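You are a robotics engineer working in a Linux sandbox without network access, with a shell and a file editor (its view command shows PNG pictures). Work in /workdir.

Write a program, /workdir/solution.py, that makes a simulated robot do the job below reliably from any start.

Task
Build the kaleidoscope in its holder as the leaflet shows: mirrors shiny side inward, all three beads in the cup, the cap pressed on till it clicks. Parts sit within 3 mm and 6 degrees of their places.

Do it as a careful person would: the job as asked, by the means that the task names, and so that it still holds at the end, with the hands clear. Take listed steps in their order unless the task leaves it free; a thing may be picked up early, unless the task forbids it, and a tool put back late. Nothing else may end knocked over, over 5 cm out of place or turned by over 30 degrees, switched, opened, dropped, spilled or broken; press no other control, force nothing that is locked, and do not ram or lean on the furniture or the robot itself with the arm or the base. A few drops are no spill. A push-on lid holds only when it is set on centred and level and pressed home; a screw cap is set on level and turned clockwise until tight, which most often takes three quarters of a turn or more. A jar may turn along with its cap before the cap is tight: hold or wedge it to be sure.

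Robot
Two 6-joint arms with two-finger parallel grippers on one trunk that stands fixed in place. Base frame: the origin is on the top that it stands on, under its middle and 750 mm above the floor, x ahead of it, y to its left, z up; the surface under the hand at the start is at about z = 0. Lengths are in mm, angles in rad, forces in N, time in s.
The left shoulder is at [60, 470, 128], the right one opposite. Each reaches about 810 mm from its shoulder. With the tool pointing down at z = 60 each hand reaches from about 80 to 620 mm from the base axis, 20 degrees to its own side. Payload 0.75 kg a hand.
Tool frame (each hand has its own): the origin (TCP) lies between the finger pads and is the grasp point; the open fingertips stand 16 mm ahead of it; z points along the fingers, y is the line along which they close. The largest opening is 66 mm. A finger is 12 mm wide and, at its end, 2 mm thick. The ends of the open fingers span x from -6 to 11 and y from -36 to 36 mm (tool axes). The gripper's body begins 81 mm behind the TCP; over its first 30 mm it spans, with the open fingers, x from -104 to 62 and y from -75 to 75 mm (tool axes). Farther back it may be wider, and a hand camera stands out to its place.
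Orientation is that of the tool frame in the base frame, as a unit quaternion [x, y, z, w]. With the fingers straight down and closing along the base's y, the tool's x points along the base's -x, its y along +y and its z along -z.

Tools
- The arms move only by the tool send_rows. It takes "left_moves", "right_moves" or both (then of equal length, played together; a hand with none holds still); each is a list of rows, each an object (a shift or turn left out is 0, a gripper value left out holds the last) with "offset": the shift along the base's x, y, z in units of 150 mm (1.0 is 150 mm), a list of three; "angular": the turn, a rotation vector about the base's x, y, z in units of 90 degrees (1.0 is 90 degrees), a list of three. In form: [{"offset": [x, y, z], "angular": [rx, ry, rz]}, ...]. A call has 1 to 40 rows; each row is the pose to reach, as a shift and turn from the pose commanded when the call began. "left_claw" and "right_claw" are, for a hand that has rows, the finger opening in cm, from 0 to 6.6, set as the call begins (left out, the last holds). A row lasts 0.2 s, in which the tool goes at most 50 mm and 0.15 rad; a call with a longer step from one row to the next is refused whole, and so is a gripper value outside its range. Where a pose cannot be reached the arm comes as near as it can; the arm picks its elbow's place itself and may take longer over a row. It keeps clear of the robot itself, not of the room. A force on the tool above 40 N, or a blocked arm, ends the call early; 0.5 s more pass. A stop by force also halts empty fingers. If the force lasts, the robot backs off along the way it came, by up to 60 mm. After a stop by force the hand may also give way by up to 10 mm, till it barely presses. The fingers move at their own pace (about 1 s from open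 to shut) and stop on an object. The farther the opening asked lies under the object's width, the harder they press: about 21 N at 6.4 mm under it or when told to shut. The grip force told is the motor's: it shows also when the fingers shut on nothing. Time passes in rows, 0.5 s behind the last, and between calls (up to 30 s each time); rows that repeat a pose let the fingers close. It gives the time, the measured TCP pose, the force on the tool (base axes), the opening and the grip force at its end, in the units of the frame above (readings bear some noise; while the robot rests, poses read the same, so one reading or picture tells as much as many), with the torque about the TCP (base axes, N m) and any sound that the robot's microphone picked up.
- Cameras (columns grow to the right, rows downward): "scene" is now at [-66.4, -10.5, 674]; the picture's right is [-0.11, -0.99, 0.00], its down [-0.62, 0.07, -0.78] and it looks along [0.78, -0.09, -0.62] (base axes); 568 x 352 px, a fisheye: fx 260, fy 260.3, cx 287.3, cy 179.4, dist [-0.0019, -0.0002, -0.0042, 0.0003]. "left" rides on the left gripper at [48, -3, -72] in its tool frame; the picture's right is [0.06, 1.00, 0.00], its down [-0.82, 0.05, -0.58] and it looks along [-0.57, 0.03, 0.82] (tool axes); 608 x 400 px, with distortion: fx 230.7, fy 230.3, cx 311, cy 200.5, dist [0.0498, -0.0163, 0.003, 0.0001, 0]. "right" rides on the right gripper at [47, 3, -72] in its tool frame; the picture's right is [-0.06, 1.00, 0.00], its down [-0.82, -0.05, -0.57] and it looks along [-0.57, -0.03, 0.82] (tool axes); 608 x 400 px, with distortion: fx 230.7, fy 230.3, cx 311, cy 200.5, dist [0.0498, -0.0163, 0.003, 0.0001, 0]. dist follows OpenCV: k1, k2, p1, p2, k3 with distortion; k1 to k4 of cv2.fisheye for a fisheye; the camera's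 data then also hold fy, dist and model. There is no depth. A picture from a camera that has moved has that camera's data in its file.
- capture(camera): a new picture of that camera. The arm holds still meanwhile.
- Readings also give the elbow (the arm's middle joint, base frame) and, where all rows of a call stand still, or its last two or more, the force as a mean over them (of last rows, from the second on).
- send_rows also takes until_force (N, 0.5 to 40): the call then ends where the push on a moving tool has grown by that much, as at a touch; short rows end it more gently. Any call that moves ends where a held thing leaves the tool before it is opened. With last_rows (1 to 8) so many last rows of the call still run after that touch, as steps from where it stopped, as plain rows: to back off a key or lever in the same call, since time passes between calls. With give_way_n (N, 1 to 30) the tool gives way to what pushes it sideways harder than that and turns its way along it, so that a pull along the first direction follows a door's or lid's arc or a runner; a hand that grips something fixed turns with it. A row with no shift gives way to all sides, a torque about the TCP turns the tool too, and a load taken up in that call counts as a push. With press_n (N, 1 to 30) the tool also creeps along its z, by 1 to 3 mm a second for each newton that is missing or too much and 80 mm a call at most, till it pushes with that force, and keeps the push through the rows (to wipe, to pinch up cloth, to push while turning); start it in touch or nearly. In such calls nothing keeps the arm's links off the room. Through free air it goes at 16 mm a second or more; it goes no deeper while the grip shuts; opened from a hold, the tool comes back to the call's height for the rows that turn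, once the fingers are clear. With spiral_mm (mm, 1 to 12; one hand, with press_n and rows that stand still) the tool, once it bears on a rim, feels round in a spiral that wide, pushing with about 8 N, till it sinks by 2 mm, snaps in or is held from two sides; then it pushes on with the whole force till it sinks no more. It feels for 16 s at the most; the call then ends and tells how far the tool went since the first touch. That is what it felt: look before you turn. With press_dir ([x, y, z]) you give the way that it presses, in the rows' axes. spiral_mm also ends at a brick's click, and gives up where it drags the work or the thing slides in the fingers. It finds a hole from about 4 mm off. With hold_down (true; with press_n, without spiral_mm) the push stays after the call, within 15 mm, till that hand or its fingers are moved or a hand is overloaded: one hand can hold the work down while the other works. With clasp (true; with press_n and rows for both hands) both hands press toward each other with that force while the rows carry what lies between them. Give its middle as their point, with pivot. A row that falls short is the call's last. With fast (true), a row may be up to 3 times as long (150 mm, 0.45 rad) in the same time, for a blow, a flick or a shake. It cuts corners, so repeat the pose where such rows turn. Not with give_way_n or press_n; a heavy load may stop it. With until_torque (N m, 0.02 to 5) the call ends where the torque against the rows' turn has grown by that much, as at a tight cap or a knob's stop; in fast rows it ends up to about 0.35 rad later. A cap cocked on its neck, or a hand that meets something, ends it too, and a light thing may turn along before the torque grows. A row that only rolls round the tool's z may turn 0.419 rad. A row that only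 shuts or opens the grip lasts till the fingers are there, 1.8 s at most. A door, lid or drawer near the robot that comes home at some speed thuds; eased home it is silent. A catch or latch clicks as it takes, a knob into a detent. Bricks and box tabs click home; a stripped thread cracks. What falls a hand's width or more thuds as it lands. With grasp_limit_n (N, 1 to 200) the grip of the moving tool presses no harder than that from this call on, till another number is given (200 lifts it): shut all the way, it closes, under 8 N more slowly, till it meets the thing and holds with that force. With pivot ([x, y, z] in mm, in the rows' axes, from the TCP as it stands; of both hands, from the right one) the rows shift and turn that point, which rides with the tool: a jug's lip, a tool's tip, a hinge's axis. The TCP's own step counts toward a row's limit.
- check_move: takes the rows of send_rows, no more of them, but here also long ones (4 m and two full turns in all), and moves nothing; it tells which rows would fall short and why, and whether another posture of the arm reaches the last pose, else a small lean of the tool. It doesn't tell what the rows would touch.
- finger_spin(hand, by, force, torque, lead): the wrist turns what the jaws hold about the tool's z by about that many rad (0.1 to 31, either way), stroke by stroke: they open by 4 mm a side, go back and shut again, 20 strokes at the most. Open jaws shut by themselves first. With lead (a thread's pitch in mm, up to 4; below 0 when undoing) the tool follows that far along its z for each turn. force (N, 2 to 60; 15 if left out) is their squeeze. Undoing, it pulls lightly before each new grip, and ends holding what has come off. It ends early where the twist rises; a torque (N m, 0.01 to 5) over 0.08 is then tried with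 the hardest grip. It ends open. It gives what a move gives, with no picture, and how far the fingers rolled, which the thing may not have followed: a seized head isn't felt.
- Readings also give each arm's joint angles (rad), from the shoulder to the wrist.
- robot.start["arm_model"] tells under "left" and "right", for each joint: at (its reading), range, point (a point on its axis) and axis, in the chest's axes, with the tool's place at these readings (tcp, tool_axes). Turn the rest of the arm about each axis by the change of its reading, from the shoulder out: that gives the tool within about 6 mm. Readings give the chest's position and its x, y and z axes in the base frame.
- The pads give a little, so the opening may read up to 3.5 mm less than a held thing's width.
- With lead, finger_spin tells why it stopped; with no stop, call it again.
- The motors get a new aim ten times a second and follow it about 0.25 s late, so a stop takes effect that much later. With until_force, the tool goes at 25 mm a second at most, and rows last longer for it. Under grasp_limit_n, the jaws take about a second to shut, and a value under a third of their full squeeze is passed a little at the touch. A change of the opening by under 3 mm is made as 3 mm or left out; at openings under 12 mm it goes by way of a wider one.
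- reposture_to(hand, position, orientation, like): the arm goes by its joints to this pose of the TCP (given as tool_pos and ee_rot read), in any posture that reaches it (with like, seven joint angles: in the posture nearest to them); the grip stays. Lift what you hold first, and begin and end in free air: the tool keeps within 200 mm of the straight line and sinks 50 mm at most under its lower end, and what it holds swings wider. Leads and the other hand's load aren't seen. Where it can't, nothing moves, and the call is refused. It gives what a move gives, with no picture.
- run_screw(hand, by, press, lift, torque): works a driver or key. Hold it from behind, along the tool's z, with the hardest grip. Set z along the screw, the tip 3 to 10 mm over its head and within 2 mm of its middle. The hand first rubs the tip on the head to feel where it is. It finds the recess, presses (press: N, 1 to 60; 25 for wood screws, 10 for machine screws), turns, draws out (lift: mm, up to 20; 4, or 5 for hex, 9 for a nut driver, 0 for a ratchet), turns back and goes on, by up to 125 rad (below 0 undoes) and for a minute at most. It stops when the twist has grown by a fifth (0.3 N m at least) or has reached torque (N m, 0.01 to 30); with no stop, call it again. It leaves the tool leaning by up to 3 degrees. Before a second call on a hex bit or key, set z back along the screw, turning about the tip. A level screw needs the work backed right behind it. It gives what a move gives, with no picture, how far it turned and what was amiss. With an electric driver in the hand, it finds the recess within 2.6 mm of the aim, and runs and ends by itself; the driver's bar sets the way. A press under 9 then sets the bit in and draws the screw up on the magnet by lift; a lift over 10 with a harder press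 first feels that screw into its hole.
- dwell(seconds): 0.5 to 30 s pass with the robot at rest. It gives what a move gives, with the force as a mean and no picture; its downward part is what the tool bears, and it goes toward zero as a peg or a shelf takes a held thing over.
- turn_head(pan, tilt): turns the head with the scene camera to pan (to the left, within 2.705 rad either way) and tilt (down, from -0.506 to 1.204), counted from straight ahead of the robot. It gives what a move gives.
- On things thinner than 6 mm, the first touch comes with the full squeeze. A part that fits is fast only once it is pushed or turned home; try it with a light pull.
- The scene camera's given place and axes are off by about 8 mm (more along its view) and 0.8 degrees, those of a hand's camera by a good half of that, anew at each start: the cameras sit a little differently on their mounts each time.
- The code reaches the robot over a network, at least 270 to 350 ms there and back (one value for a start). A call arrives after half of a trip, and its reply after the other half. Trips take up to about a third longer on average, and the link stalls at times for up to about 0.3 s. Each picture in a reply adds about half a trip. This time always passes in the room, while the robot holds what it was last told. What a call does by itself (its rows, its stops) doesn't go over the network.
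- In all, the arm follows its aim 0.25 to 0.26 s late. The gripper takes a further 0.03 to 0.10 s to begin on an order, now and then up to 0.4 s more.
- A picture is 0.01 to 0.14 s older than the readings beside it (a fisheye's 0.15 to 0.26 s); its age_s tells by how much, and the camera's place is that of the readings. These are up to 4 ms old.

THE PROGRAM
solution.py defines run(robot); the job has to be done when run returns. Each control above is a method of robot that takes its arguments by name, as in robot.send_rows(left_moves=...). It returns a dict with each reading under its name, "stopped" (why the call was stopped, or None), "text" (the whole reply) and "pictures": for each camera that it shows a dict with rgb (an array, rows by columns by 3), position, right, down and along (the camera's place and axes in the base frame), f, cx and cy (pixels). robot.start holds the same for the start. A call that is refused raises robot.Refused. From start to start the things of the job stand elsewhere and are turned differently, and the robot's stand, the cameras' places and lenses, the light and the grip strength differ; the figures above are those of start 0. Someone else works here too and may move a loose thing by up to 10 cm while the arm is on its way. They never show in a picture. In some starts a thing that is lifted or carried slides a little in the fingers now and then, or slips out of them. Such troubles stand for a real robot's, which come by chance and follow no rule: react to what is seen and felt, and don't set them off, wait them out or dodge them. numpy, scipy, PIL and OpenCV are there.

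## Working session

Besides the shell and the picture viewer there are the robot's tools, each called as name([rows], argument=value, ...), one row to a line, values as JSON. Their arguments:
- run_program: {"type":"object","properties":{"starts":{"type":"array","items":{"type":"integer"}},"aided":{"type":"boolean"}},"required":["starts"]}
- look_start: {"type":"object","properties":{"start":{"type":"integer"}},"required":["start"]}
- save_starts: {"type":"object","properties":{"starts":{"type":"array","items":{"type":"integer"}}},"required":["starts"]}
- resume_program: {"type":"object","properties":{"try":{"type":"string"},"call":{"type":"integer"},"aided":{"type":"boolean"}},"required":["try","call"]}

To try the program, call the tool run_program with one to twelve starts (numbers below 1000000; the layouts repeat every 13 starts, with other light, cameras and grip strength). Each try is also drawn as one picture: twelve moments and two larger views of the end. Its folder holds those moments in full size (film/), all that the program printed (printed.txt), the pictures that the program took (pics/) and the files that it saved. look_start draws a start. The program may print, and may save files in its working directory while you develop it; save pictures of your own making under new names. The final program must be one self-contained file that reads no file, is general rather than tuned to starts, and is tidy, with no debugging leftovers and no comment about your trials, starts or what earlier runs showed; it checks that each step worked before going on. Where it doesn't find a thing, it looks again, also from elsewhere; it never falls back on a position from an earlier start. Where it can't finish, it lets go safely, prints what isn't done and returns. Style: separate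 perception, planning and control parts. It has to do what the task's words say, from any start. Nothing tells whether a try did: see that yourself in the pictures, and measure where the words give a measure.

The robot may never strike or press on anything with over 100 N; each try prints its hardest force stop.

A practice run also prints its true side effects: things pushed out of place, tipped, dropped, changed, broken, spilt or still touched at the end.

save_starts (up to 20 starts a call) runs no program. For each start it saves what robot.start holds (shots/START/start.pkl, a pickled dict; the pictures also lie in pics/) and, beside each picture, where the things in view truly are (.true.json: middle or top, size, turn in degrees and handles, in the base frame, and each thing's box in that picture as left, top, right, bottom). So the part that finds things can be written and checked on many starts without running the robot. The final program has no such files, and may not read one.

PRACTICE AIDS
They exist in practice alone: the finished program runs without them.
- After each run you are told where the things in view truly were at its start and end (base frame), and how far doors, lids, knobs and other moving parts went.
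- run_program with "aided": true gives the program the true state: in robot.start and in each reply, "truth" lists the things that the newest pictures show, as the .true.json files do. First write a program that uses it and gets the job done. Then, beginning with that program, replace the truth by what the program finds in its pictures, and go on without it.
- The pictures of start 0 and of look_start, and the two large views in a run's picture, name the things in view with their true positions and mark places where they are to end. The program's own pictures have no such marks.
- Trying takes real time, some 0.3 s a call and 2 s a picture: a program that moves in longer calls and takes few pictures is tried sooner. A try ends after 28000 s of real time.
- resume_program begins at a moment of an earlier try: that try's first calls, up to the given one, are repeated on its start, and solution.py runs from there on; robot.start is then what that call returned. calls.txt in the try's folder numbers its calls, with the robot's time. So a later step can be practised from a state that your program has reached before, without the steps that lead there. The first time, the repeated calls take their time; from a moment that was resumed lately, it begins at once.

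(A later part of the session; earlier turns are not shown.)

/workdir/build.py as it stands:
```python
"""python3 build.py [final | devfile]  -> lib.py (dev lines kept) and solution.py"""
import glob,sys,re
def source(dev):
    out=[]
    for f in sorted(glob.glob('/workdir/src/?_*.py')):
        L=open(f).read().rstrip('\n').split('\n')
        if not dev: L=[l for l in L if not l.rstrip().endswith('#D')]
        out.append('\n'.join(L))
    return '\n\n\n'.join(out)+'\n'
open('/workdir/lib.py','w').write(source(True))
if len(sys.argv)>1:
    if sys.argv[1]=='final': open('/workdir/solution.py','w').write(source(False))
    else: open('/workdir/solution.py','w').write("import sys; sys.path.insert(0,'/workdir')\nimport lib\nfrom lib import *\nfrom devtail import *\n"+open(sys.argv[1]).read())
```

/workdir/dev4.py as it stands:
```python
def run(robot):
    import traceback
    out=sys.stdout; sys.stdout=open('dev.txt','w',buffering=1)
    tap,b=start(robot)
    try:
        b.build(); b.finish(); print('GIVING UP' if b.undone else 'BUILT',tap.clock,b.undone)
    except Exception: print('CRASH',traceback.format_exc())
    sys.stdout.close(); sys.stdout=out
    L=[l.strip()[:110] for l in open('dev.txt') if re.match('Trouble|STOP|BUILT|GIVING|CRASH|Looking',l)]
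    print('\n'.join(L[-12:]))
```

run_program(starts=[58,59,60,61,62,63,64,65,66,67,68,69])

```text
start 58: the program ran to its end; ended at 820 s after 441 calls; force stops 0; side effects: none; picture: runs/021_start58/film.png
truly, at the start (base frame, mm): mirror strip middle [459.0, -145.0, 67.0], turned 90.0 degrees; mirror strip middle [459.0, -205.0, 67.0], turned 90.0 degrees; mirror strip middle [459.0, -265.0, 67.0], turned 90.0 degrees; grip collar middle [506.0, -216.0, 20.0], turned -2.0 degrees; bead cup middle [388.0, 133.0, 27.0], turned -146.0 degrees; glass bead middle [540.0, -12.0, 17.0], turned -177.0 degrees; glass bead middle [544.0, 81.0, 17.0], turned -120.0 degrees; glass bead middle [555.0, -44.0, 17.0], turned -93.0 degrees; end cap middle [363.0, 6.0, 30.0], turned 156.0 degrees; kaleidoscope leaflet middle [170.0, 44.0, 133.0], turned 90.0 degrees; kaleidoscope tube middle [470.0, 25.0, 75.0], turned 90.0 degrees; kaleidoscope board middle [530.0, 25.0, 22.0], turned 90.0 degrees
truly, at the end (base frame, mm): grip collar middle [470.0, 25.0, 86.0], turned 21.0 degrees; end cap middle [470.0, 25.0, 152.0], turned 152.0 degrees; kaleidoscope tube middle [470.0, 25.0, 75.0], turned 90.0 degrees
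The kaleidoscope is built and its cap has clicked.

start 59: the program ran to its end; ended at 795 s after 434 calls; force stops 0; side effects: none; picture: runs/021_start59/film.png
truly, at the start (base frame, mm): mirror strip middle [459.0, -245.0, 67.0], turned 90.0 degrees; mirror strip middle [459.0, -305.0, 67.0], turned 90.0 degrees; mirror strip middle [459.0, -365.0, 67.0], turned 90.0 degrees; grip collar middle [518.0, -333.0, 20.0], turned 88.0 degrees; bead cup middle [427.0, 54.0, 27.0], turned 21.0 degrees; glass bead middle [648.0, -137.0, 17.0], turned -89.0 degrees; glass bead middle [608.0, 240.0, 17.0], turned -106.0 degrees; glass bead middle [503.0, 109.0, 17.0], turned 48.0 degrees; end cap middle [472.0, 233.0, 30.0], turned 10.0 degrees; kaleidoscope leaflet middle [171.0, -96.0, 133.0], turned 88.0 degrees; kaleidoscope tube middle [470.0, -75.0, 75.0], turned 90.0 degrees; kaleidoscope board middle [530.0, -75.0, 22.0], turned 90.0 degrees
truly, at the end (base frame, mm): grip collar middle [469.0, -75.0, 86.0], turned 73.0 degrees; end cap middle [470.0, -76.0, 152.0], turned 5.0 degrees; kaleidoscope tube middle [470.0, -76.0, 75.0], turned 89.0 degrees; kaleidoscope leaflet middle [171.0, -96.0, 133.0], turned 88.0 degrees; kaleidoscope board middle [530.0, -75.0, 22.0], turned 90.0 degrees
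Trouble: the red bead is no longer where it was.
Trouble: the red bead is no longer where it was.
The kaleidoscope is built and its cap has clicked.

start 60: the program ran to its end; ended at 788 s after 444 calls; force stops 0; side effects: none; picture: runs/021_start60/film.png
truly, at the start (base frame, mm): mirror strip middle [459.0, -145.0, 67.0], turned 90.0 degrees; mirror strip middle [459.0, -205.0, 67.0], turned 90.0 degrees; mirror strip middle [459.0, -265.0, 67.0], turned 90.0 degrees; grip collar middle [594.0, 19.0, 20.0], turned -130.0 degrees; bead cup middle [399.0, -27.0, 27.0], turned -100.0 degrees; glass bead middle [583.0, 321.0, 17.0], turned 52.0 degrees; glass bead middle [582.0, 253.0, 17.0], turned -170.0 degrees; glass bead middle [543.0, 138.0, 17.0], turned -149.0 degrees; end cap middle [465.0, 219.0, 30.0], turned -64.0 degrees; kaleidoscope leaflet middle [213.0, 25.0, 133.0], turned 87.0 degrees; kaleidoscope tube middle [470.0, 25.0, 75.0], turned 90.0 degrees; kaleidoscope board middle [530.0, 25.0, 22.0], turned 90.0 degrees
truly, at the end (base frame, mm): grip collar middle [470.0, 25.0, 86.0], turned -171.0 degrees; end cap middle [470.0, 25.0, 152.0], turned -133.0 degrees; kaleidoscope tube middle [470.0, 25.0, 75.0], turned 90.0 degrees
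The kaleidoscope is built and its cap has clicked.

start 61: the program ran to its end; ended at 776 s after 432 calls; force stops 0; side effects: none; picture: runs/021_start61/film.png
truly, at the start (base frame, mm): mirror strip middle [459.0, -145.0, 67.0], turned 90.0 degrees; mirror strip middle [459.0, -205.0, 67.0], turned 90.0 degrees; mirror strip middle [459.0, -265.0, 67.0], turned 90.0 degrees; grip collar middle [638.0, -167.0, 20.0], turned -60.0 degrees; bead cup middle [457.0, 382.0, 27.0], turned 97.0 degrees; glass bead middle [594.0, 75.0, 17.0], turned -153.0 degrees; glass bead middle [518.0, 298.0, 17.0], turned 165.0 degrees; end cap middle [361.0, 86.0, 30.0], turned 3.0 degrees; kaleidoscope tube middle [470.0, 25.0, 75.0], turned 90.0 degrees; kaleidoscope leaflet middle [182.0, -65.0, 133.0], turned 87.0 degrees; kaleidoscope board middle [530.0, 25.0, 22.0], turned 90.0 degrees
truly, at the end (base frame, mm): grip collar middle [470.0, 25.0, 86.0], turned -49.0 degrees; end cap middle [470.0, 25.0, 152.0], turned 23.0 degrees; kaleidoscope leaflet middle [182.0, -65.0, 133.0], turned 87.0 degrees; kaleidoscope tube middle [470.0, 25.0, 75.0], turned 90.0 degrees
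The kaleidoscope is built and its cap has clicked.

start 62: the program ran to its end; ended at 758 s after 432 calls; force stops 0; side effects: none; picture: runs/021_start62/film.png
truly, at the start (base frame, mm): mirror strip middle [459.0, -145.0, 67.0], turned 90.0 degrees; mirror strip middle [459.0, -205.0, 67.0], turned 90.0 degrees; mirror strip middle [459.0, -265.0, 67.0], turned 90.0 degrees; grip collar middle [610.0, -1.0, 20.0], turned 25.0 degrees; bead cup middle [340.0, 266.0, 22.0], turned 92.0 degrees; glass bead middle [535.0, -72.0, 17.0], turned 16.0 degrees; glass bead middle [615.0, 69.0, 17.0], turned 72.0 degrees; glass bead middle [516.0, 241.0, 17.0], turned 148.0 degrees; end cap middle [392.0, 103.0, 30.0], turned 103.0 degrees; kaleidoscope leaflet middle [184.0, -32.0, 133.0], turned 91.0 degrees; kaleidoscope tube middle [470.0, 25.0, 75.0], turned 90.0 degrees; kaleidoscope board middle [530.0, 25.0, 22.0], turned 90.0 degrees
truly, at the end (base frame, mm): grip collar middle [469.0, 24.0, 86.0], turned 4.0 degrees; end cap middle [470.0, 25.0, 152.0], turned 104.0 degrees; kaleidoscope tube middle [470.0, 25.0, 75.0], turned 92.0 degrees
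The kaleidoscope is built and its cap has clicked.

start 63: the program ran to its end; ended at 827 s after 445 calls; force stops 0; side effects: none; picture: runs/021_start63/film.png
truly, at the start (base frame, mm): mirror strip middle [459.0, -195.0, 67.0], turned 90.0 degrees; mirror strip middle [459.0, -255.0, 67.0], turned 90.0 degrees; mirror strip middle [459.0, -315.0, 67.0], turned 90.0 degrees; grip collar middle [529.0, -130.0, 20.0], turned -171.0 degrees; bead cup middle [392.0, -38.0, 27.0], turned -141.0 degrees; glass bead middle [601.0, 297.0, 17.0], turned -39.0 degrees; glass bead middle [501.0, 132.0, 17.0], turned 13.0 degrees; glass bead middle [584.0, -24.0, 17.0], turned 150.0 degrees; end cap middle [343.0, 213.0, 26.0], turned -107.0 degrees; kaleidoscope leaflet middle [175.0, -18.0, 133.0], turned 86.0 degrees; kaleidoscope tube middle [470.0, -25.0, 75.0], turned 90.0 degrees; kaleidoscope board middle [530.0, -25.0, 22.0], turned 90.0 degrees
truly, at the end (base frame, mm): grip collar middle [470.0, -26.0, 86.0], turned 150.0 degrees; end cap middle [470.0, -26.0, 152.0], turned -63.0 degrees; kaleidoscope tube middle [470.0, -26.0, 75.0], turned 89.0 degrees
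Trouble: the red bead is no longer where it was.
The kaleidoscope is built and its cap has clicked.

start 64: the program ran to its end; ended at 794 s after 436 calls; force stops 0; side effects: none; picture: runs/021_start64/film.png
truly, at the start (base frame, mm): mirror strip middle [459.0, -145.0, 67.0], turned 90.0 degrees; mirror strip middle [459.0, -205.0, 67.0], turned 90.0 degrees; mirror strip middle [459.0, -265.0, 67.0], turned 90.0 degrees; grip collar middle [585.0, 96.0, 20.0], turned -2.0 degrees; bead cup middle [394.0, 80.0, 27.0], turned -144.0 degrees; glass bead middle [641.0, 168.0, 17.0], turned -44.0 degrees; glass bead middle [552.0, 166.0, 17.0], turned -54.0 degrees; end cap middle [462.0, 319.0, 30.0], turned 175.0 degrees; kaleidoscope leaflet middle [182.0, 93.0, 133.0], turned 86.0 degrees; kaleidoscope tube middle [470.0, 25.0, 75.0], turned 90.0 degrees; kaleidoscope board middle [530.0, 25.0, 22.0], turned 90.0 degrees
truly, at the end (base frame, mm): grip collar middle [470.0, 25.0, 86.0], turned -58.0 degrees; end cap middle [470.0, 25.0, 153.0], turned 155.0 degrees; kaleidoscope leaflet middle [182.0, 93.0, 133.0], turned 86.0 degrees; kaleidoscope tube middle [470.0, 25.0, 75.0], turned 90.0 degrees
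The kaleidoscope is built and its cap has clicked.

start 65: the program ran to its end; ended at 770 s after 420 calls; force stops 0; side effects: none; picture: runs/021_start65/film.png
truly, at the start (base frame, mm): mirror strip middle [459.0, -145.0, 67.0], turned 90.0 degrees; mirror strip middle [459.0, -205.0, 67.0], turned 90.0 degrees; mirror strip middle [459.0, -265.0, 67.0], turned 90.0 degrees; grip collar middle [520.0, -96.0, 20.0], turned -171.0 degrees; bead cup middle [380.0, 118.0, 27.0], turned 119.0 degrees; glass bead middle [610.0, 32.0, 17.0], turned 141.0 degrees; glass bead middle [506.0, 178.0, 17.0], turned 41.0 degrees; glass bead middle [600.0, 71.0, 17.0], turned 56.0 degrees; end cap middle [487.0, 328.0, 30.0], turned 35.0 degrees; kaleidoscope leaflet middle [211.0, -97.0, 133.0], turned 84.0 degrees; kaleidoscope tube middle [470.0, 25.0, 75.0], turned 90.0 degrees; kaleidoscope board middle [530.0, 25.0, 22.0], turned 90.0 degrees
truly, at the end (base frame, mm): grip collar middle [470.0, 24.0, 86.0], turned -165.0 degrees; end cap middle [470.0, 25.0, 152.0], turned -30.0 degrees; kaleidoscope leaflet middle [211.0, -97.0, 133.0], turned 84.0 degrees; kaleidoscope tube middle [470.0, 25.0, 75.0], turned 90.0 degrees
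Trouble: the green bead has been moved.
The kaleidoscope is built and its cap has clicked.

start 66: the program ran to its end; ended at 761 s after 428 calls; force stops 0; side effects: none; picture: runs/021_start66/film.png
truly, at the start (base frame, mm): mirror strip middle [459.0, -145.0, 67.0], turned 90.0 degrees; mirror strip middle [459.0, -205.0, 67.0], turned 90.0 degrees; mirror strip middle [459.0, -265.0, 67.0], turned 90.0 degrees; grip collar middle [566.0, -37.0, 20.0], turned -175.0 degrees; bead cup middle [389.0, -44.0, 27.0], turned 12.0 degrees; glass bead middle [504.0, 94.0, 17.0], turned -124.0 degrees; glass bead middle [621.0, 53.0, 17.0], turned -167.0 degrees; glass bead middle [617.0, 125.0, 17.0], turned 126.0 degrees; end cap middle [414.0, 299.0, 30.0], turned 10.0 degrees; kaleidoscope leaflet middle [212.0, 70.0, 133.0], turned 87.0 degrees; kaleidoscope tube middle [470.0, 25.0, 75.0], turned 90.0 degrees; kaleidoscope board middle [530.0, 25.0, 22.0], turned 90.0 degrees
truly, at the end (base frame, mm): grip collar middle [470.0, 26.0, 86.0], turned 140.0 degrees; end cap middle [470.0, 25.0, 152.0], turned -75.0 degrees; kaleidoscope leaflet middle [212.0, 70.0, 133.0], turned 87.0 degrees; kaleidoscope tube middle [470.0, 25.0, 75.0], turned 89.0 degrees
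The kaleidoscope is built and its cap has clicked.

start 67: the program ran to its end; ended at 770 s after 433 calls; force stops 0; side effects: none; picture: runs/021_start67/film.png
truly, at the start (base frame, mm): mirror strip middle [409.0, -195.0, 67.0], turned 90.0 degrees; mirror strip middle [409.0, -255.0, 67.0], turned 90.0 degrees; mirror strip middle [409.0, -315.0, 67.0], turned 90.0 degrees; grip collar middle [522.0, -276.0, 20.0], turned 9.0 degrees; bead cup middle [329.0, -186.0, 27.0], turned -46.0 degrees; glass bead middle [484.0, 106.0, 17.0], turned -154.0 degrees; glass bead middle [519.0, 105.0, 17.0], turned -75.0 degrees; glass bead middle [525.0, -41.0, 17.0], turned -39.0 degrees; end cap middle [319.0, 311.0, 30.0], turned -131.0 degrees; kaleidoscope leaflet middle [167.0, -44.0, 133.0], turned 93.0 degrees; kaleidoscope tube middle [420.0, -25.0, 75.0], turned 90.0 degrees; kaleidoscope board middle [480.0, -25.0, 22.0], turned 90.0 degrees
truly, at the end (base frame, mm): grip collar middle [420.0, -26.0, 86.0], turned 14.0 degrees; end cap middle [420.0, -26.0, 152.0], turned -126.0 degrees; kaleidoscope tube middle [420.0, -26.0, 75.0], turned 90.0 degrees
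The kaleidoscope is built and its cap has clicked.

start 68: the program ran to its end; ended at 1019 s after 584 calls; force stops 0; side effects: none; picture: runs/021_start68/film.png
truly, at the start (base frame, mm): mirror strip middle [459.0, -245.0, 67.0], turned 90.0 degrees; mirror strip middle [459.0, -305.0, 67.0], turned 90.0 degrees; mirror strip middle [459.0, -365.0, 67.0], turned 90.0 degrees; grip collar middle [608.0, -199.0, 20.0], turned -168.0 degrees; bead cup middle [497.0, 65.0, 27.0], turned -98.0 degrees; glass bead middle [645.0, -80.0, 17.0], turned -118.0 degrees; glass bead middle [514.0, -171.0, 17.0], turned 133.0 degrees; end cap middle [376.0, -77.0, 30.0], turned 149.0 degrees; kaleidoscope tube middle [470.0, -75.0, 75.0], turned 90.0 degrees; kaleidoscope leaflet middle [176.0, 26.0, 133.0], turned 94.0 degrees; kaleidoscope board middle [530.0, -75.0, 22.0], turned 90.0 degrees
truly, at the end (base frame, mm): mirror strip middle [465.0, -85.0, 73.0], turned 149.0 degrees; grip collar middle [471.0, -75.0, 85.0], turned 149.0 degrees; bead cup middle [470.0, -75.0, 152.0], turned -141.0 degrees; glass bead middle [482.0, -71.0, 151.0], turned -169.0 degrees; glass bead middle [470.0, -88.0, 151.0], turned 30.0 degrees; glass bead middle [463.0, -67.0, 151.0], turned 64.0 degrees; end cap middle [471.0, -75.0, 152.0], turned 85.0 degrees; kaleidoscope tube middle [471.0, -75.0, 75.0], turned 89.0 degrees; kaleidoscope board middle [530.0, -75.0, 22.0], turned 90.0 degrees
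Trouble: the cup is no longer where it was.
Trouble: the cap did not go on freely.
Trouble: the cap did not go on freely.
Trouble: the cap did not go on freely.
Trouble: the cap did not go on freely.
Trouble: the cap did not go on freely.
Trouble: the cap did not go on freely.
Trouble: the cap did not go on freely.
The kaleidoscope is built and its cap has clicked.

start 69: the program ran to its end; ended at 762 s after 429 calls; force stops 0; side effects: none; picture: runs/021_start69/film.png
truly, at the start (base frame, mm): mirror strip middle [459.0, -145.0, 67.0], turned 90.0 degrees; mirror strip middle [459.0, -205.0, 67.0], turned 90.0 degrees; mirror strip middle [459.0, -265.0, 67.0], turned 90.0 degrees; grip collar middle [634.0, 73.0, 20.0], turned 118.0 degrees; bead cup middle [340.0, 175.0, 22.0], turned 169.0 degrees; glass bead middle [561.0, 52.0, 17.0], turned 66.0 degrees; glass bead middle [601.0, 183.0, 17.0], turned -150.0 degrees; end cap middle [458.0, 257.0, 30.0], turned -133.0 degrees; kaleidoscope leaflet middle [188.0, -27.0, 133.0], turned 88.0 degrees; kaleidoscope tube middle [470.0, 25.0, 75.0], turned 90.0 degrees; kaleidoscope board middle [530.0, 25.0, 22.0], turned 90.0 degrees
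truly, at the end (base frame, mm): grip collar middle [471.0, 26.0, 86.0], turned 54.0 degrees; end cap middle [470.0, 25.0, 152.0], turned 157.0 degrees; kaleidoscope tube middle [470.0, 25.0, 75.0], turned 90.0 degrees
The kaleidoscope is built and its cap has clicked.
```

```bash
cd /workdir && cp solution.py old/solution_021.py && rm -rf old/src_021 && cp -r src old/src_021 && ls runs/021_start68 && ls runs/021_start68/pics | tr '\n' ' ' && sed -n '385,450p' runs/021_start68/calls.txt | cut -c1-200
```

```text
calls.txt
film
film.png
pics
printed.txt
solution.py
000_left.json 000_left.png 000_right.json 000_right.png 000_scene.json 000_scene.png 007_scene.json 007_scene.png 008_left.json 008_left.png 010_left.json 010_left.png 013_left.json 013_left.png 016_left.json 016_left.png 019_left.json 019_left.png 022_left.json 022_left.png 024_left.json 024_left.png 027_right.json 027_right.png 029_right.json 029_right.png 032_right.json 032_right.png 035_right.json 035_right.png 039_right.json 039_right.png 043_right.json 043_right.png 046_right.json 046_right.png 053_right.json 053_right.png 057_right.json 057_right.png 067_right.json 067_right.png 069_right.json 069_right.png 076_left.json 076_left.png 108_right.json 108_right.png 113_right.json 113_right.png 116_right.json 116_right.png 125_right.json 125_right.png 127_right.json 127_right.png 132_left.json 132_left.png 166_right.json 166_right.png 171_right.json 171_right.png 174_right.json 174_right.png 185_right.json 185_right.png 189_right.json 189_right.png 193_left.json 193_left.png 222_right.json 222_right.png 226_right.json 226_right.png 230_right.json 230_right.png 244_right.json 244_right.png 246_right.json 246_right.png 268_right.json 268_right.png 273_left.json 273_left.png 278_left.json 278_left.png 282_left.json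 282_left.png 288_left.json 288_left.png 292_left.json 292_left.png 305_left.json 305_left.png 310_left.json 310_left.png 314_right.json 314_right.png 328_left.json 328_left.png 333_right.json 333_right.png 338_right.json 338_right.png 353_right.json 353_right.png 355_right.json 355_right.png 368_right.json 368_right.png 372_right.json 372_right.png 378_right.json 378_right.png 389_right.json 389_right.png 391_right.json 391_right.png 404_right.json 404_right.png 410_left.json 410_left.png 416_left.json 416_left.png 428_left.json 428_left.png 430_left.json 430_left.png 442_left.json 442_left.png 447_right.json 447_right.png 451_right.json 451_right.png 461_right.json 461_right.png 464_right.json 464_right.png 468_left.json 468_left.png 481_right.json 481_right.png 486_left.json 486_left.png 503_right.json 503_right.png 507_left.json 507_left.png 521_right.json 521_right.png 525_left.json 525_left.png 540_right.json 540_right.png 544_left.json 544_left.png 558_right.json 558_right.png 562_left.json 562_left.png 581_right.json 581_right.png 585_left.json 585_left.png 601_right.json 601_right.png 605_left.json 605_left.png 626_right.json 626_right.png 385 677.6 s send_rows
386 679.0 s send_rows
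387 680.2 s send_rows
388 681.4 s send_rows
389 683.2 s send_rows
390 685.1 s send_rows
391 686.5 s send_rows
392 692.8 s send_rows
393 694.2 s send_rows
394 694.5 s capture
395 696.5 s send_rows
396 697.7 s send_rows
397 703.0 s send_rows
398 706.6 s send_rows
399 706.9 s capture
400 708.7 s send_rows
401 710.3 s send_rows
402 711.7 s send_rows
403 712.0 s capture
404 713.7 s send_rows
405 715.1 s send_rows
406 716.5 s send_rows
407 717.9 s send_rows
408 719.6 s send_rows
409 720.8 s send_rows
410 722.4 s send_rows
411 724.0 s send_rows
412 725.4 s send_rows
413 725.7 s capture
414 729.7 s send_rows
415 730.0 s capture
416 731.8 s send_rows
417 733.0 s send_rows
418 738.7 s send_rows
419 739.0 s capture
420 740.4 s send_rows
421 741.8 s send_rows
422 743.2 s send_rows
423 744.7 s send_rows
424 746.1 s send_rows
425 747.5 s send_rows
426 749.0 s send_rows
427 750.3 s send_rows
428 751.3 s send_rows
429 752.5 s send_rows
430 758.1 s send_rows
431 759.9 s send_rows
432 760.2 s capture
433 761.5 s send_rows
434 762.7 s send_rows
435 768.5 s send_rows
436 768.7 s capture
437 770.3 s send_rows
438 771.5 s send_rows
439 772.7 s send_rows
440 774.1 s send_rows
441 775.6 s send_rows
442 777.0 s send_rows
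443 778.4 s send_rows
444 779.8 s send_rows
445 781.4 s send_rows
446 782.6 s send_rows
447 783.8 s send_rows
448 785.0 s send_rows
449 786.0 s send_rows
450 787.2 s send_rows
```

```bash
cd /workdir && cat mont.py && python3 - <<'E'
import cv2,numpy as np
names=['442_left','464_right','468_left','486_left','507_left','605_left']
ims=[cv2.imread(f'runs/021_start68/pics/{n}.png') for n in names]
for im,n in zip(ims,names): cv2.putText(im,n,(5,20),0,0.6,(0,255,255),2)
cv2.imwrite('v/a.png',np.vstack([np.hstack(ims[i:i+2]) for i in (0,2,4)]))
E
```

```text
import cv2,numpy as np,glob,sys
def mont(ims,cols,out):
    h=max(i.shape[0] for i in ims); w=max(i.shape[1] for i in ims)
    ims=[cv2.copyMakeBorder(i,0,h-i.shape[0],0,w-i.shape[1],cv2.BORDER_CONSTANT) for i in ims]
    while len(ims)%cols: ims.append(ims[0]*0)
    cv2.imwrite(out,np.vstack([np.hstack(ims[i:i+cols]) for i in range(0,len(ims),cols)]))
if __name__=='__main__':
    fs=[f for f in sorted(glob.glob(sys.argv[1]+'/pics/*.png')) if '/000_' not in f]
    a=int(sys.argv[2]) if len(sys.argv)>2 else 0; b=int(sys.argv[3]) if len(sys.argv)>3 else a+12
    ims=[]
    for f in fs[a:b]:
        im=cv2.imread(f); cv2.putText(im,f.split('/')[-1],(5,15),0,0.5,(0,255,255),1); ims.append(im)
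    print(len(fs)); mont(ims,3,'/workdir/v/a.png')
```

View /workdir/v/a.png

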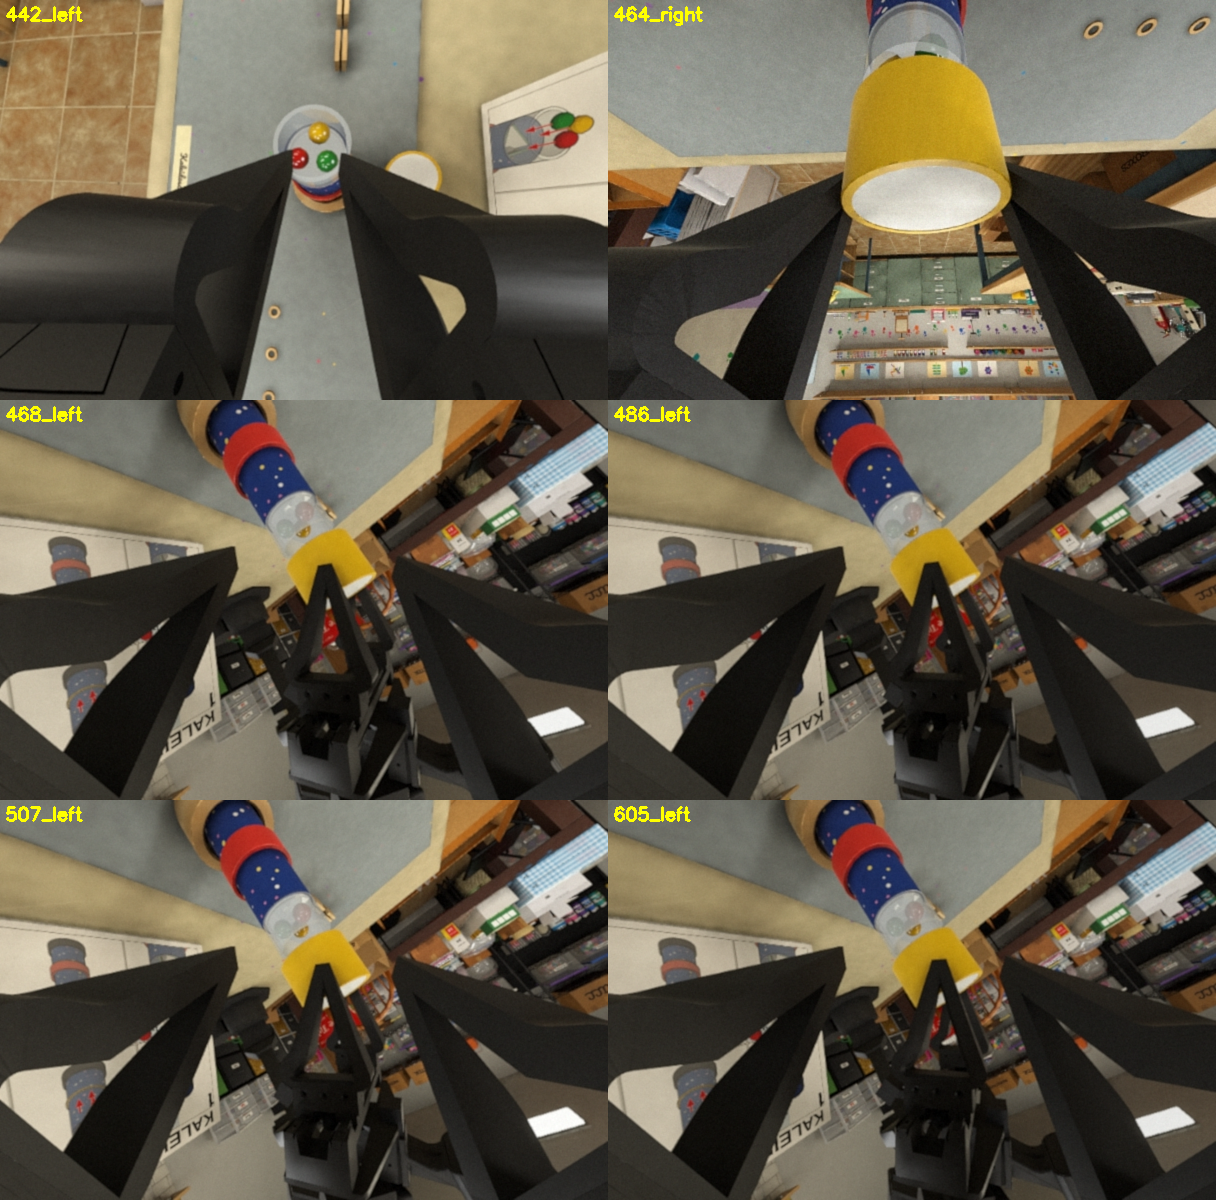

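```bash
cd /workdir && python3 build.py dev4.py
```

```text
(no output)
```

run_program(starts=[68,70,71,72,73,74,75,76,77,78,79,81], aided=true)

```text
start 68: the program ran to its end; ended at 926 s after 526 calls; force stops 0; side effects: none; picture: runs/022_start68/film.png
truly, at the start (base frame, mm): mirror strip middle [459.0, -245.0, 67.0], turned 90.0 degrees; mirror strip middle [459.0, -305.0, 67.0], turned 90.0 degrees; mirror strip middle [459.0, -365.0, 67.0], turned 90.0 degrees; grip collar middle [608.0, -199.0, 20.0], turned -168.0 degrees; bead cup middle [497.0, 65.0, 27.0], turned -98.0 degrees; glass bead middle [645.0, -80.0, 17.0], turned -118.0 degrees; glass bead middle [514.0, -171.0, 17.0], turned 133.0 degrees; end cap middle [376.0, -77.0, 30.0], turned 149.0 degrees; kaleidoscope tube middle [470.0, -75.0, 75.0], turned 90.0 degrees; kaleidoscope leaflet middle [176.0, 26.0, 133.0], turned 94.0 degrees; kaleidoscope board middle [530.0, -75.0, 22.0], turned 90.0 degrees
truly, at the end (base frame, mm): mirror strip middle [464.0, -86.0, 73.0], turned 151.0 degrees; grip collar middle [470.0, -76.0, 85.0], turned 151.0 degrees; bead cup middle [470.0, -75.0, 152.0], turned -74.0 degrees; glass bead middle [479.0, -68.0, 151.0], turned 169.0 degrees; glass bead middle [463.0, -64.0, 151.0], turned 71.0 degrees; glass bead middle [469.0, -82.0, 150.0], turned 48.0 degrees; end cap middle [470.0, -76.0, 152.0], turned 82.0 degrees; kaleidoscope tube middle [470.0, -76.0, 75.0], turned 91.0 degrees; kaleidoscope board middle [530.0, -75.0, 22.0], turned 90.0 degrees
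Trouble: the cap did not go on freely.
Trouble: the cap did not go on freely.
Trouble: the cap did not go on freely.
Trouble: the cap did not go on freely.
BUILT 925.4 []

start 70: the program ran to its end; ended at 810 s after 451 calls; force stops 0; side effects: none; picture: runs/022_start70/film.png
truly, at the start (base frame, mm): mirror strip middle [459.0, -145.0, 67.0], turned 90.0 degrees; mirror strip middle [459.0, -205.0, 67.0], turned 90.0 degrees; mirror strip middle [459.0, -265.0, 67.0], turned 90.0 degrees; grip collar middle [624.0, 32.0, 20.0], turned -22.0 degrees; bead cup middle [448.0, 318.0, 27.0], turned -156.0 degrees; glass bead middle [575.0, -121.0, 17.0], turned -78.0 degrees; glass bead middle [561.0, 329.0, 17.0], turned -90.0 degrees; glass bead middle [568.0, 132.0, 17.0], turned -6.0 degrees; end cap middle [363.0, 61.0, 30.0], turned 172.0 degrees; kaleidoscope leaflet middle [178.0, -29.0, 133.0], turned 84.0 degrees; kaleidoscope tube middle [470.0, 25.0, 75.0], turned 90.0 degrees; kaleidoscope board middle [530.0, 25.0, 22.0], turned 90.0 degrees
truly, at the end (base frame, mm): grip collar middle [471.0, 25.0, 86.0], turned -83.0 degrees; end cap middle [470.0, 25.0, 152.0], turned -174.0 degrees; kaleidoscope tube middle [470.0, 25.0, 75.0], turned 90.0 degrees
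BUILT 809.9 []

start 71: the program ran to its end; ended at 778 s after 423 calls; force stops 0; side effects: none; picture: runs/022_start71/film.png
truly, at the start (base frame, mm): mirror strip middle [459.0, -145.0, 67.0], turned 90.0 degrees; mirror strip middle [459.0, -205.0, 67.0], turned 90.0 degrees; mirror strip middle [459.0, -265.0, 67.0], turned 90.0 degrees; grip collar middle [506.0, -216.0, 20.0], turned -2.0 degrees; bead cup middle [388.0, 133.0, 27.0], turned -146.0 degrees; glass bead middle [540.0, -12.0, 17.0], turned -177.0 degrees; glass bead middle [544.0, 81.0, 17.0], turned -120.0 degrees; glass bead middle [555.0, -44.0, 17.0], turned -93.0 degrees; end cap middle [363.0, 6.0, 30.0], turned 156.0 degrees; kaleidoscope leaflet middle [170.0, 44.0, 133.0], turned 90.0 degrees; kaleidoscope tube middle [470.0, 25.0, 75.0], turned 90.0 degrees; kaleidoscope board middle [530.0, 25.0, 22.0], turned 90.0 degrees
truly, at the end (base frame, mm): grip collar middle [470.0, 25.0, 86.0], turned 32.0 degrees; end cap middle [470.0, 25.0, 152.0], turned 141.0 degrees; kaleidoscope tube middle [470.0, 25.0, 75.0], turned 91.0 degrees
BUILT 777.4 []

start 72: the program ran to its end; ended at 823 s after 456 calls; force stops 0; side effects: none; picture: runs/022_start72/film.png
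truly, at the start (base frame, mm): mirror strip middle [459.0, -245.0, 67.0], turned 90.0 degrees; mirror strip middle [459.0, -305.0, 67.0], turned 90.0 degrees; mirror strip middle [459.0, -365.0, 67.0], turned 90.0 degrees; grip collar middle [518.0, -333.0, 20.0], turned 88.0 degrees; bead cup middle [427.0, 54.0, 27.0], turned 21.0 degrees; glass bead middle [648.0, -137.0, 17.0], turned -89.0 degrees; glass bead middle [608.0, 240.0, 17.0], turned -106.0 degrees; glass bead middle [503.0, 109.0, 17.0], turned 48.0 degrees; end cap middle [472.0, 233.0, 30.0], turned 10.0 degrees; kaleidoscope leaflet middle [171.0, -96.0, 133.0], turned 88.0 degrees; kaleidoscope tube middle [470.0, -75.0, 75.0], turned 90.0 degrees; kaleidoscope board middle [530.0, -75.0, 22.0], turned 90.0 degrees
truly, at the end (base frame, mm): grip collar middle [470.0, -75.0, 86.0], turned 91.0 degrees; end cap middle [470.0, -75.0, 152.0], turned 10.0 degrees; kaleidoscope tube middle [470.0, -75.0, 75.0], turned 91.0 degrees; kaleidoscope leaflet middle [171.0, -96.0, 133.0], turned 88.0 degrees; kaleidoscope board middle [530.0, -75.0, 22.0], turned 90.0 degrees
Trouble: the second mirror did not go on freely.
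BUILT 822.4 []

start 73: the program ran to its end; ended at 792 s after 434 calls; force stops 0; side effects: none; picture: runs/022_start73/film.png
truly, at the start (base frame, mm): mirror strip middle [459.0, -145.0, 67.0], turned 90.0 degrees; mirror strip middle [459.0, -205.0, 67.0], turned 90.0 degrees; mirror strip middle [459.0, -265.0, 67.0], turned 90.0 degrees; grip collar middle [594.0, 19.0, 20.0], turned -130.0 degrees; bead cup middle [399.0, -27.0, 27.0], turned -100.0 degrees; glass bead middle [583.0, 321.0, 17.0], turned 52.0 degrees; glass bead middle [582.0, 253.0, 17.0], turned -170.0 degrees; glass bead middle [543.0, 138.0, 17.0], turned -149.0 degrees; end cap middle [465.0, 219.0, 30.0], turned -64.0 degrees; kaleidoscope leaflet middle [213.0, 25.0, 133.0], turned 87.0 degrees; kaleidoscope tube middle [470.0, 25.0, 75.0], turned 90.0 degrees; kaleidoscope board middle [530.0, 25.0, 22.0], turned 90.0 degrees
truly, at the end (base frame, mm): grip collar middle [470.0, 25.0, 86.0], turned -164.0 degrees; end cap middle [470.0, 25.0, 152.0], turned -75.0 degrees; kaleidoscope tube middle [470.0, 25.0, 75.0], turned 89.0 degrees
BUILT 791.8 []

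start 74: the program ran to its end; ended at 772 s after 439 calls; force stops 0; side effects: none; picture: runs/022_start74/film.png
truly, at the start (base frame, mm): mirror strip middle [459.0, -145.0, 67.0], turned 90.0 degrees; mirror strip middle [459.0, -205.0, 67.0], turned 90.0 degrees; mirror strip middle [459.0, -265.0, 67.0], turned 90.0 degrees; grip collar middle [638.0, -167.0, 20.0], turned -60.0 degrees; bead cup middle [457.0, 382.0, 27.0], turned 97.0 degrees; glass bead middle [594.0, 75.0, 17.0], turned -153.0 degrees; glass bead middle [518.0, 298.0, 17.0], turned 165.0 degrees; glass bead middle [580.0, 359.0, 17.0], turned 82.0 degrees; end cap middle [361.0, 86.0, 30.0], turned 3.0 degrees; kaleidoscope leaflet middle [182.0, -65.0, 133.0], turned 87.0 degrees; kaleidoscope tube middle [470.0, 25.0, 75.0], turned 90.0 degrees; kaleidoscope board middle [530.0, 25.0, 22.0], turned 90.0 degrees
truly, at the end (base frame, mm): grip collar middle [470.0, 25.0, 86.0], turned -50.0 degrees; end cap middle [470.0, 25.0, 152.0], turned 17.0 degrees; kaleidoscope leaflet middle [182.0, -65.0, 133.0], turned 87.0 degrees; kaleidoscope tube middle [470.0, 25.0, 75.0], turned 90.0 degrees
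Trouble: the green bead is no longer where it was.
BUILT 772.0 []

start 75: the program ran to its end; ended at 748 s after 420 calls; force stops 0; side effects: none; picture: runs/022_start75/film.png
truly, at the start (base frame, mm): mirror strip middle [459.0, -145.0, 67.0], turned 90.0 degrees; mirror strip middle [459.0, -205.0, 67.0], turned 90.0 degrees; mirror strip middle [459.0, -265.0, 67.0], turned 90.0 degrees; grip collar middle [610.0, -1.0, 20.0], turned 25.0 degrees; bead cup middle [340.0, 266.0, 22.0], turned 92.0 degrees; glass bead middle [535.0, -72.0, 17.0], turned 16.0 degrees; glass bead middle [615.0, 69.0, 17.0], turned 72.0 degrees; glass bead middle [516.0, 241.0, 17.0], turned 148.0 degrees; end cap middle [392.0, 103.0, 30.0], turned 103.0 degrees; kaleidoscope leaflet middle [184.0, -32.0, 133.0], turned 91.0 degrees; kaleidoscope tube middle [470.0, 25.0, 75.0], turned 90.0 degrees; kaleidoscope board middle [530.0, 25.0, 22.0], turned 90.0 degrees
truly, at the end (base frame, mm): grip collar middle [469.0, 26.0, 86.0], turned 5.0 degrees; end cap middle [470.0, 25.0, 152.0], turned 64.0 degrees; kaleidoscope tube middle [470.0, 25.0, 75.0], turned 90.0 degrees
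BUILT 747.5 []

start 76: the program ran to its end; ended at 804 s after 435 calls; force stops 0; side effects: none; picture: runs/022_start76/film.png
truly, at the start (base frame, mm): mirror strip middle [459.0, -195.0, 67.0], turned 90.0 degrees; mirror strip middle [459.0, -255.0, 67.0], turned 90.0 degrees; mirror strip middle [459.0, -315.0, 67.0], turned 90.0 degrees; grip collar middle [529.0, -130.0, 20.0], turned -171.0 degrees; bead cup middle [392.0, -38.0, 27.0], turned -141.0 degrees; glass bead middle [601.0, 297.0, 17.0], turned -39.0 degrees; glass bead middle [501.0, 132.0, 17.0], turned 13.0 degrees; glass bead middle [584.0, -24.0, 17.0], turned 150.0 degrees; end cap middle [343.0, 213.0, 26.0], turned -107.0 degrees; kaleidoscope leaflet middle [175.0, -18.0, 133.0], turned 86.0 degrees; kaleidoscope tube middle [470.0, -25.0, 75.0], turned 90.0 degrees; kaleidoscope board middle [530.0, -25.0, 22.0], turned 90.0 degrees
truly, at the end (base frame, mm): grip collar middle [470.0, -25.0, 85.0], turned 150.0 degrees; end cap middle [470.0, -25.0, 152.0], turned -67.0 degrees; kaleidoscope tube middle [470.0, -25.0, 75.0], turned 90.0 degrees
BUILT 804.3 []

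start 77: the program ran to its end; ended at 802 s after 440 calls; force stops 0; side effects: none; picture: runs/022_start77/film.png
truly, at the start (base frame, mm): mirror strip middle [459.0, -145.0, 67.0], turned 90.0 degrees; mirror strip middle [459.0, -205.0, 67.0], turned 90.0 degrees; mirror strip middle [459.0, -265.0, 67.0], turned 90.0 degrees; grip collar middle [585.0, 96.0, 20.0], turned -2.0 degrees; bead cup middle [394.0, 80.0, 27.0], turned -144.0 degrees; glass bead middle [641.0, 168.0, 17.0], turned -44.0 degrees; glass bead middle [552.0, 166.0, 17.0], turned -54.0 degrees; end cap middle [462.0, 319.0, 30.0], turned 175.0 degrees; kaleidoscope leaflet middle [182.0, 93.0, 133.0], turned 86.0 degrees; kaleidoscope tube middle [470.0, 25.0, 75.0], turned 90.0 degrees; kaleidoscope board middle [530.0, 25.0, 22.0], turned 90.0 degrees
truly, at the end (base frame, mm): grip collar middle [470.0, 26.0, 86.0], turned -52.0 degrees; end cap middle [470.0, 25.0, 152.0], turned 86.0 degrees; kaleidoscope leaflet middle [182.0, 93.0, 133.0], turned 86.0 degrees; kaleidoscope tube middle [470.0, 25.0, 75.0], turned 90.0 degrees
BUILT 801.4 []

start 78: the program ran to its end; ended at 755 s after 428 calls; force stops 0; side effects: none; picture: runs/022_start78/film.png
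truly, at the start (base frame, mm): mirror strip middle [459.0, -145.0, 67.0], turned 90.0 degrees; mirror strip middle [459.0, -205.0, 67.0], turned 90.0 degrees; mirror strip middle [459.0, -265.0, 67.0], turned 90.0 degrees; grip collar middle [520.0, -96.0, 20.0], turned -171.0 degrees; bead cup middle [380.0, 118.0, 27.0], turned 119.0 degrees; glass bead middle [610.0, 32.0, 17.0], turned 141.0 degrees; glass bead middle [506.0, 178.0, 17.0], turned 41.0 degrees; glass bead middle [600.0, 71.0, 17.0], turned 56.0 degrees; end cap middle [487.0, 328.0, 30.0], turned 35.0 degrees; kaleidoscope leaflet middle [211.0, -96.0, 133.0], turned 84.0 degrees; kaleidoscope tube middle [470.0, 25.0, 75.0], turned 90.0 degrees; kaleidoscope board middle [530.0, 25.0, 22.0], turned 90.0 degrees
truly, at the end (base frame, mm): grip collar middle [470.0, 26.0, 86.0], turned -166.0 degrees; end cap middle [470.0, 26.0, 152.0], turned -40.0 degrees; kaleidoscope leaflet middle [211.0, -96.0, 133.0], turned 84.0 degrees; kaleidoscope tube middle [470.0, 26.0, 75.0], turned 90.0 degrees
Trouble: the green bead has been moved.
BUILT 754.4 []

start 79: the program ran to its end; ended at 790 s after 435 calls; force stops 0; side effects: none; picture: runs/022_start79/film.png
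truly, at the start (base frame, mm): mirror strip middle [459.0, -145.0, 67.0], turned 90.0 degrees; mirror strip middle [459.0, -205.0, 67.0], turned 90.0 degrees; mirror strip middle [459.0, -265.0, 67.0], turned 90.0 degrees; grip collar middle [566.0, -37.0, 20.0], turned -175.0 degrees; bead cup middle [389.0, -44.0, 27.0], turned 12.0 degrees; glass bead middle [504.0, 94.0, 17.0], turned -124.0 degrees; glass bead middle [621.0, 53.0, 17.0], turned -167.0 degrees; glass bead middle [617.0, 125.0, 17.0], turned 126.0 degrees; end cap middle [414.0, 299.0, 30.0], turned 10.0 degrees; kaleidoscope leaflet middle [212.0, 70.0, 133.0], turned 87.0 degrees; kaleidoscope tube middle [470.0, 25.0, 75.0], turned 90.0 degrees; kaleidoscope board middle [530.0, 25.0, 22.0], turned 90.0 degrees
truly, at the end (base frame, mm): grip collar middle [470.0, 25.0, 86.0], turned 140.0 degrees; end cap middle [470.0, 25.0, 152.0], turned 4.0 degrees; kaleidoscope leaflet middle [212.0, 70.0, 133.0], turned 87.0 degrees; kaleidoscope tube middle [470.0, 25.0, 75.0], turned 90.0 degrees
BUILT 789.9 []

start 81: the program ran to its end; ended at 1767 s after 865 calls; force stops 0; side effects: none; picture: runs/022_start81/film.png
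truly, at the start (base frame, mm): mirror strip middle [459.0, -245.0, 67.0], turned 90.0 degrees; mirror strip middle [459.0, -305.0, 67.0], turned 90.0 degrees; mirror strip middle [459.0, -365.0, 67.0], turned 90.0 degrees; grip collar middle [608.0, -199.0, 20.0], turned -168.0 degrees; bead cup middle [497.0, 65.0, 27.0], turned -98.0 degrees; end cap middle [376.0, -77.0, 30.0], turned 149.0 degrees; kaleidoscope tube middle [470.0, -75.0, 75.0], turned 90.0 degrees; kaleidoscope board middle [530.0, -75.0, 22.0], turned 90.0 degrees
truly, at the end (base frame, mm): mirror strip middle [464.0, -86.0, 73.0], turned 149.0 degrees; grip collar middle [469.0, -75.0, 86.0], turned 148.0 degrees; bead cup middle [470.0, -75.0, 152.0], turned -162.0 degrees; glass bead middle [478.0, -72.0, 151.0], turned 170.0 degrees; glass bead middle [461.0, -66.0, 150.0], turned 0.0 degrees; glass bead middle [468.0, -86.0, 150.0], turned 53.0 degrees; end cap middle [470.0, -76.0, 152.0], turned 89.0 degrees; kaleidoscope tube middle [470.0, -76.0, 75.0], turned 89.0 degrees; kaleidoscope board middle [530.0, -75.0, 22.0], turned 90.0 degrees
Trouble: the cup is no longer where it was.
Trouble: the cup is nowhere to be seen.
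Trouble: the cup is no longer where it was.
Trouble: the cup is nowhere to be seen.
Trouble: the cup is no longer where it was.
Trouble: the cup is nowhere to be seen.
Trouble: the cup is no longer where it was.
Trouble: the cup is nowhere to be seen.
Trouble: the yellow bead is no longer where it was.
BUILT 1767.3 []
```

```bash
cd /workdir; awk '/mount cap/{c++} c>=1' runs/022_start68/dev.txt | sed 's/  */ /g' | cut -c1-150 | grep -v "mount\|hover" | head -60
```

```text
[383 679s] take cap right score 6.6 az 56 lean 27
 confirm cap #388 share 0.96 at [-94.5 -2.9 30.3] tilt 0.1 ERR [-0.5 -0.9 0.3] t0
 settle 0 [-0.8 0.2 -0.2 -0.2 0.3 0.1]
 confirm cap #392 share 0.82 at [-94.3 -2.4 30. ] tilt 0.2 ERR [-0.3 -0.4 0. ] t0
 settle 2 [ 0.6 -0.1 0.3 -0.1 -0.1 0. ]
 width 56.2
 held cap #405 share 0.62 at [-93.9 -2. 70.8] tilt 0.9 moved [ 0.7 1. 0.8 0.5 -0.1 0. ] ERR [ 0.1 -0. -0.2] t0
 settle 0 [ 0.4 1.4 3. 0.1 0. -0.1]
 held cap #407 share 0.96 at [ -1.1 0.9 200.9] tilt 0.9 moved [-0.5 0.1 0. -0. -0.1 0. ] ERR [-0.1 -0.1 -0.1] t1
[407 720s] watch cap
 held cap #411 share 0.59 at [ -0.1 0.2 201.8] tilt 1.2 moved [ 1.2 0.3 0.9 -0.7 0.1 0. ] ERR [-0.1 -0.8 0.8] t1
 settle 2 [ 0.2 0.4 -0.1 0.1 0.1 -0.2]
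[413 732s] down cap
 down inf [ -1.5 -0.9 -34.9 -0.3 0.7 -0.3] [ 1.6 1.8 10.4]
Trouble: the cap did not go on freely.
 settle 0 [-0.5 0. 1. 0.1 0. -0.2]
 held cap #426 share 0.96 at [ -1.2 2.5 201.6] tilt 0.6 moved [-1.2 -0.7 -1.2 -0.1 0.4 0. ] ERR [ 0.8 -0.5 0.6] t1
[426 753s] watch cap
 held cap #430 share 0.56 at [ -1.2 2.5 202.6] tilt 1.3 moved [ 0.1 -0. 1. -0.8 -0.1 0. ] ERR [-0.2 -0.5 0.6] t1
 settle 4 [-0.2 -0.6 0.1 -0.1 -0.1 -0. ]
[434 767s] down cap
 down inf [ -1.4 -0.3 -35.1 -0.2 0.6 0.1] [ 0.8 -0.5 9.1]
Trouble: the cap did not go on freely.
 settle 0 [-0.7 -1.2 -2.1 -0.5 0.3 0.2]
 held cap #448 share 0.94 at [ -0.1 3.2 205.2] tilt 0.3 moved [-0.4 0. -0.8 -0.1 0.7 0. ] ERR [-0.1 0.2 0.2] t1
[448 790s] watch cap
 held cap #452 share 0.53 at [ -0.4 2.9 207.5] tilt 0.5 moved [ 0.1 -0.3 2.3 -0.6 0. 0. ] ERR [ 0.6 -0.1 0.5] t1
 settle 2 [-0.5 -0.2 1.3 0.1 0.1 0. ]
[454 801s] down cap
 down inf [ -1.6 -0.1 -36.5 -0.2 0.8 -0. ] [-0.5 -2.6 7.9]
Trouble: the cap did not go on freely.
 settle 0 [ 0.3 -0.2 -2.4 -0.2 0. 0.1]
 held cap #466 share 0.95 at [ -0.6 2.3 204.2] tilt 0.5 moved [-0.2 0.3 -2.1 -0.4 0.6 0. ] ERR [0.4 0.3 0.2] t1
[466 821s] watch cap
 held cap #470 share 0.58 at [ -0.6 2. 205.7] tilt 1.1 moved [ 0.3 -0.2 1.6 -0.7 -0.1 0. ] ERR [ 0.4 -0. 0.7] t1
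 settle 2 [-0.3 -0.2 1.9 0.2 0.1 0. ]
[472 833s] down cap
 down inf [ -1.7 0.1 -35.6 -0.1 0.8 0. ] [ 2.6 4.2 10.4]
Trouble: the cap did not go on freely.
 settle 0 [ 0.9 -0.1 0.5 0. 0.2 0.2]
 held cap #484 share 0.92 at [ -1.3 2.4 201.5] tilt 0.4 moved [-0.4 0.3 -1.9 -0. 0.4 0. ] ERR [0.7 0.4 0.5] t1
[484 853s] watch cap
 held cap #488 share 0.58 at [ -1.4 2.5 202.4] tilt 1.0 moved [-0. -0.1 0.9 -0.8 -0.2 0. ] ERR [ 0.6 -0.5 0.4] t0
 settle 3 [ 0.6 0.2 0.9 0. 0.1 -0. ]
[491 866s] down cap
 down 0.7 [-0.2 -0.4 -0.7 -0.5 0.2 0. ] [10.2 11.1 6.6]
[504 885s] inspect
 seat cap #507 share 0.95 at [ 0.6 -0.4 153. ] tilt 0.8 moved [ 1. -1.6 0.3 1.3 -0.5 -0. ] ERR [-0.4 -0.4 0. ] t0
[507 894s] press
 settle 1 [-0.2 -0.5 1.1 0.1 0. 0. ]
 settle 2 [ 0.1 -0.3 0.8 0.1 -0. 0. ]
 press 4 0.2 [14. 13.8 8.8] 0
 press 7 0.0 [10.2 10.9 9.4] 0
 press 10 0.1 [2.1 0.8 6.3] 0
 press 13 0.5 [ 5. 4. 10.9] 1
[523 919s] inspect
 seat cap #525 share 0.92 at [ -0.2 -0.7 151.8] tilt 0.8 moved [ 0.2 -1.9 -0.9 1.3 -0.4 -0. ] ERR [-0.2 0.3 -0.2] t0
BUILT 925.4 []
```

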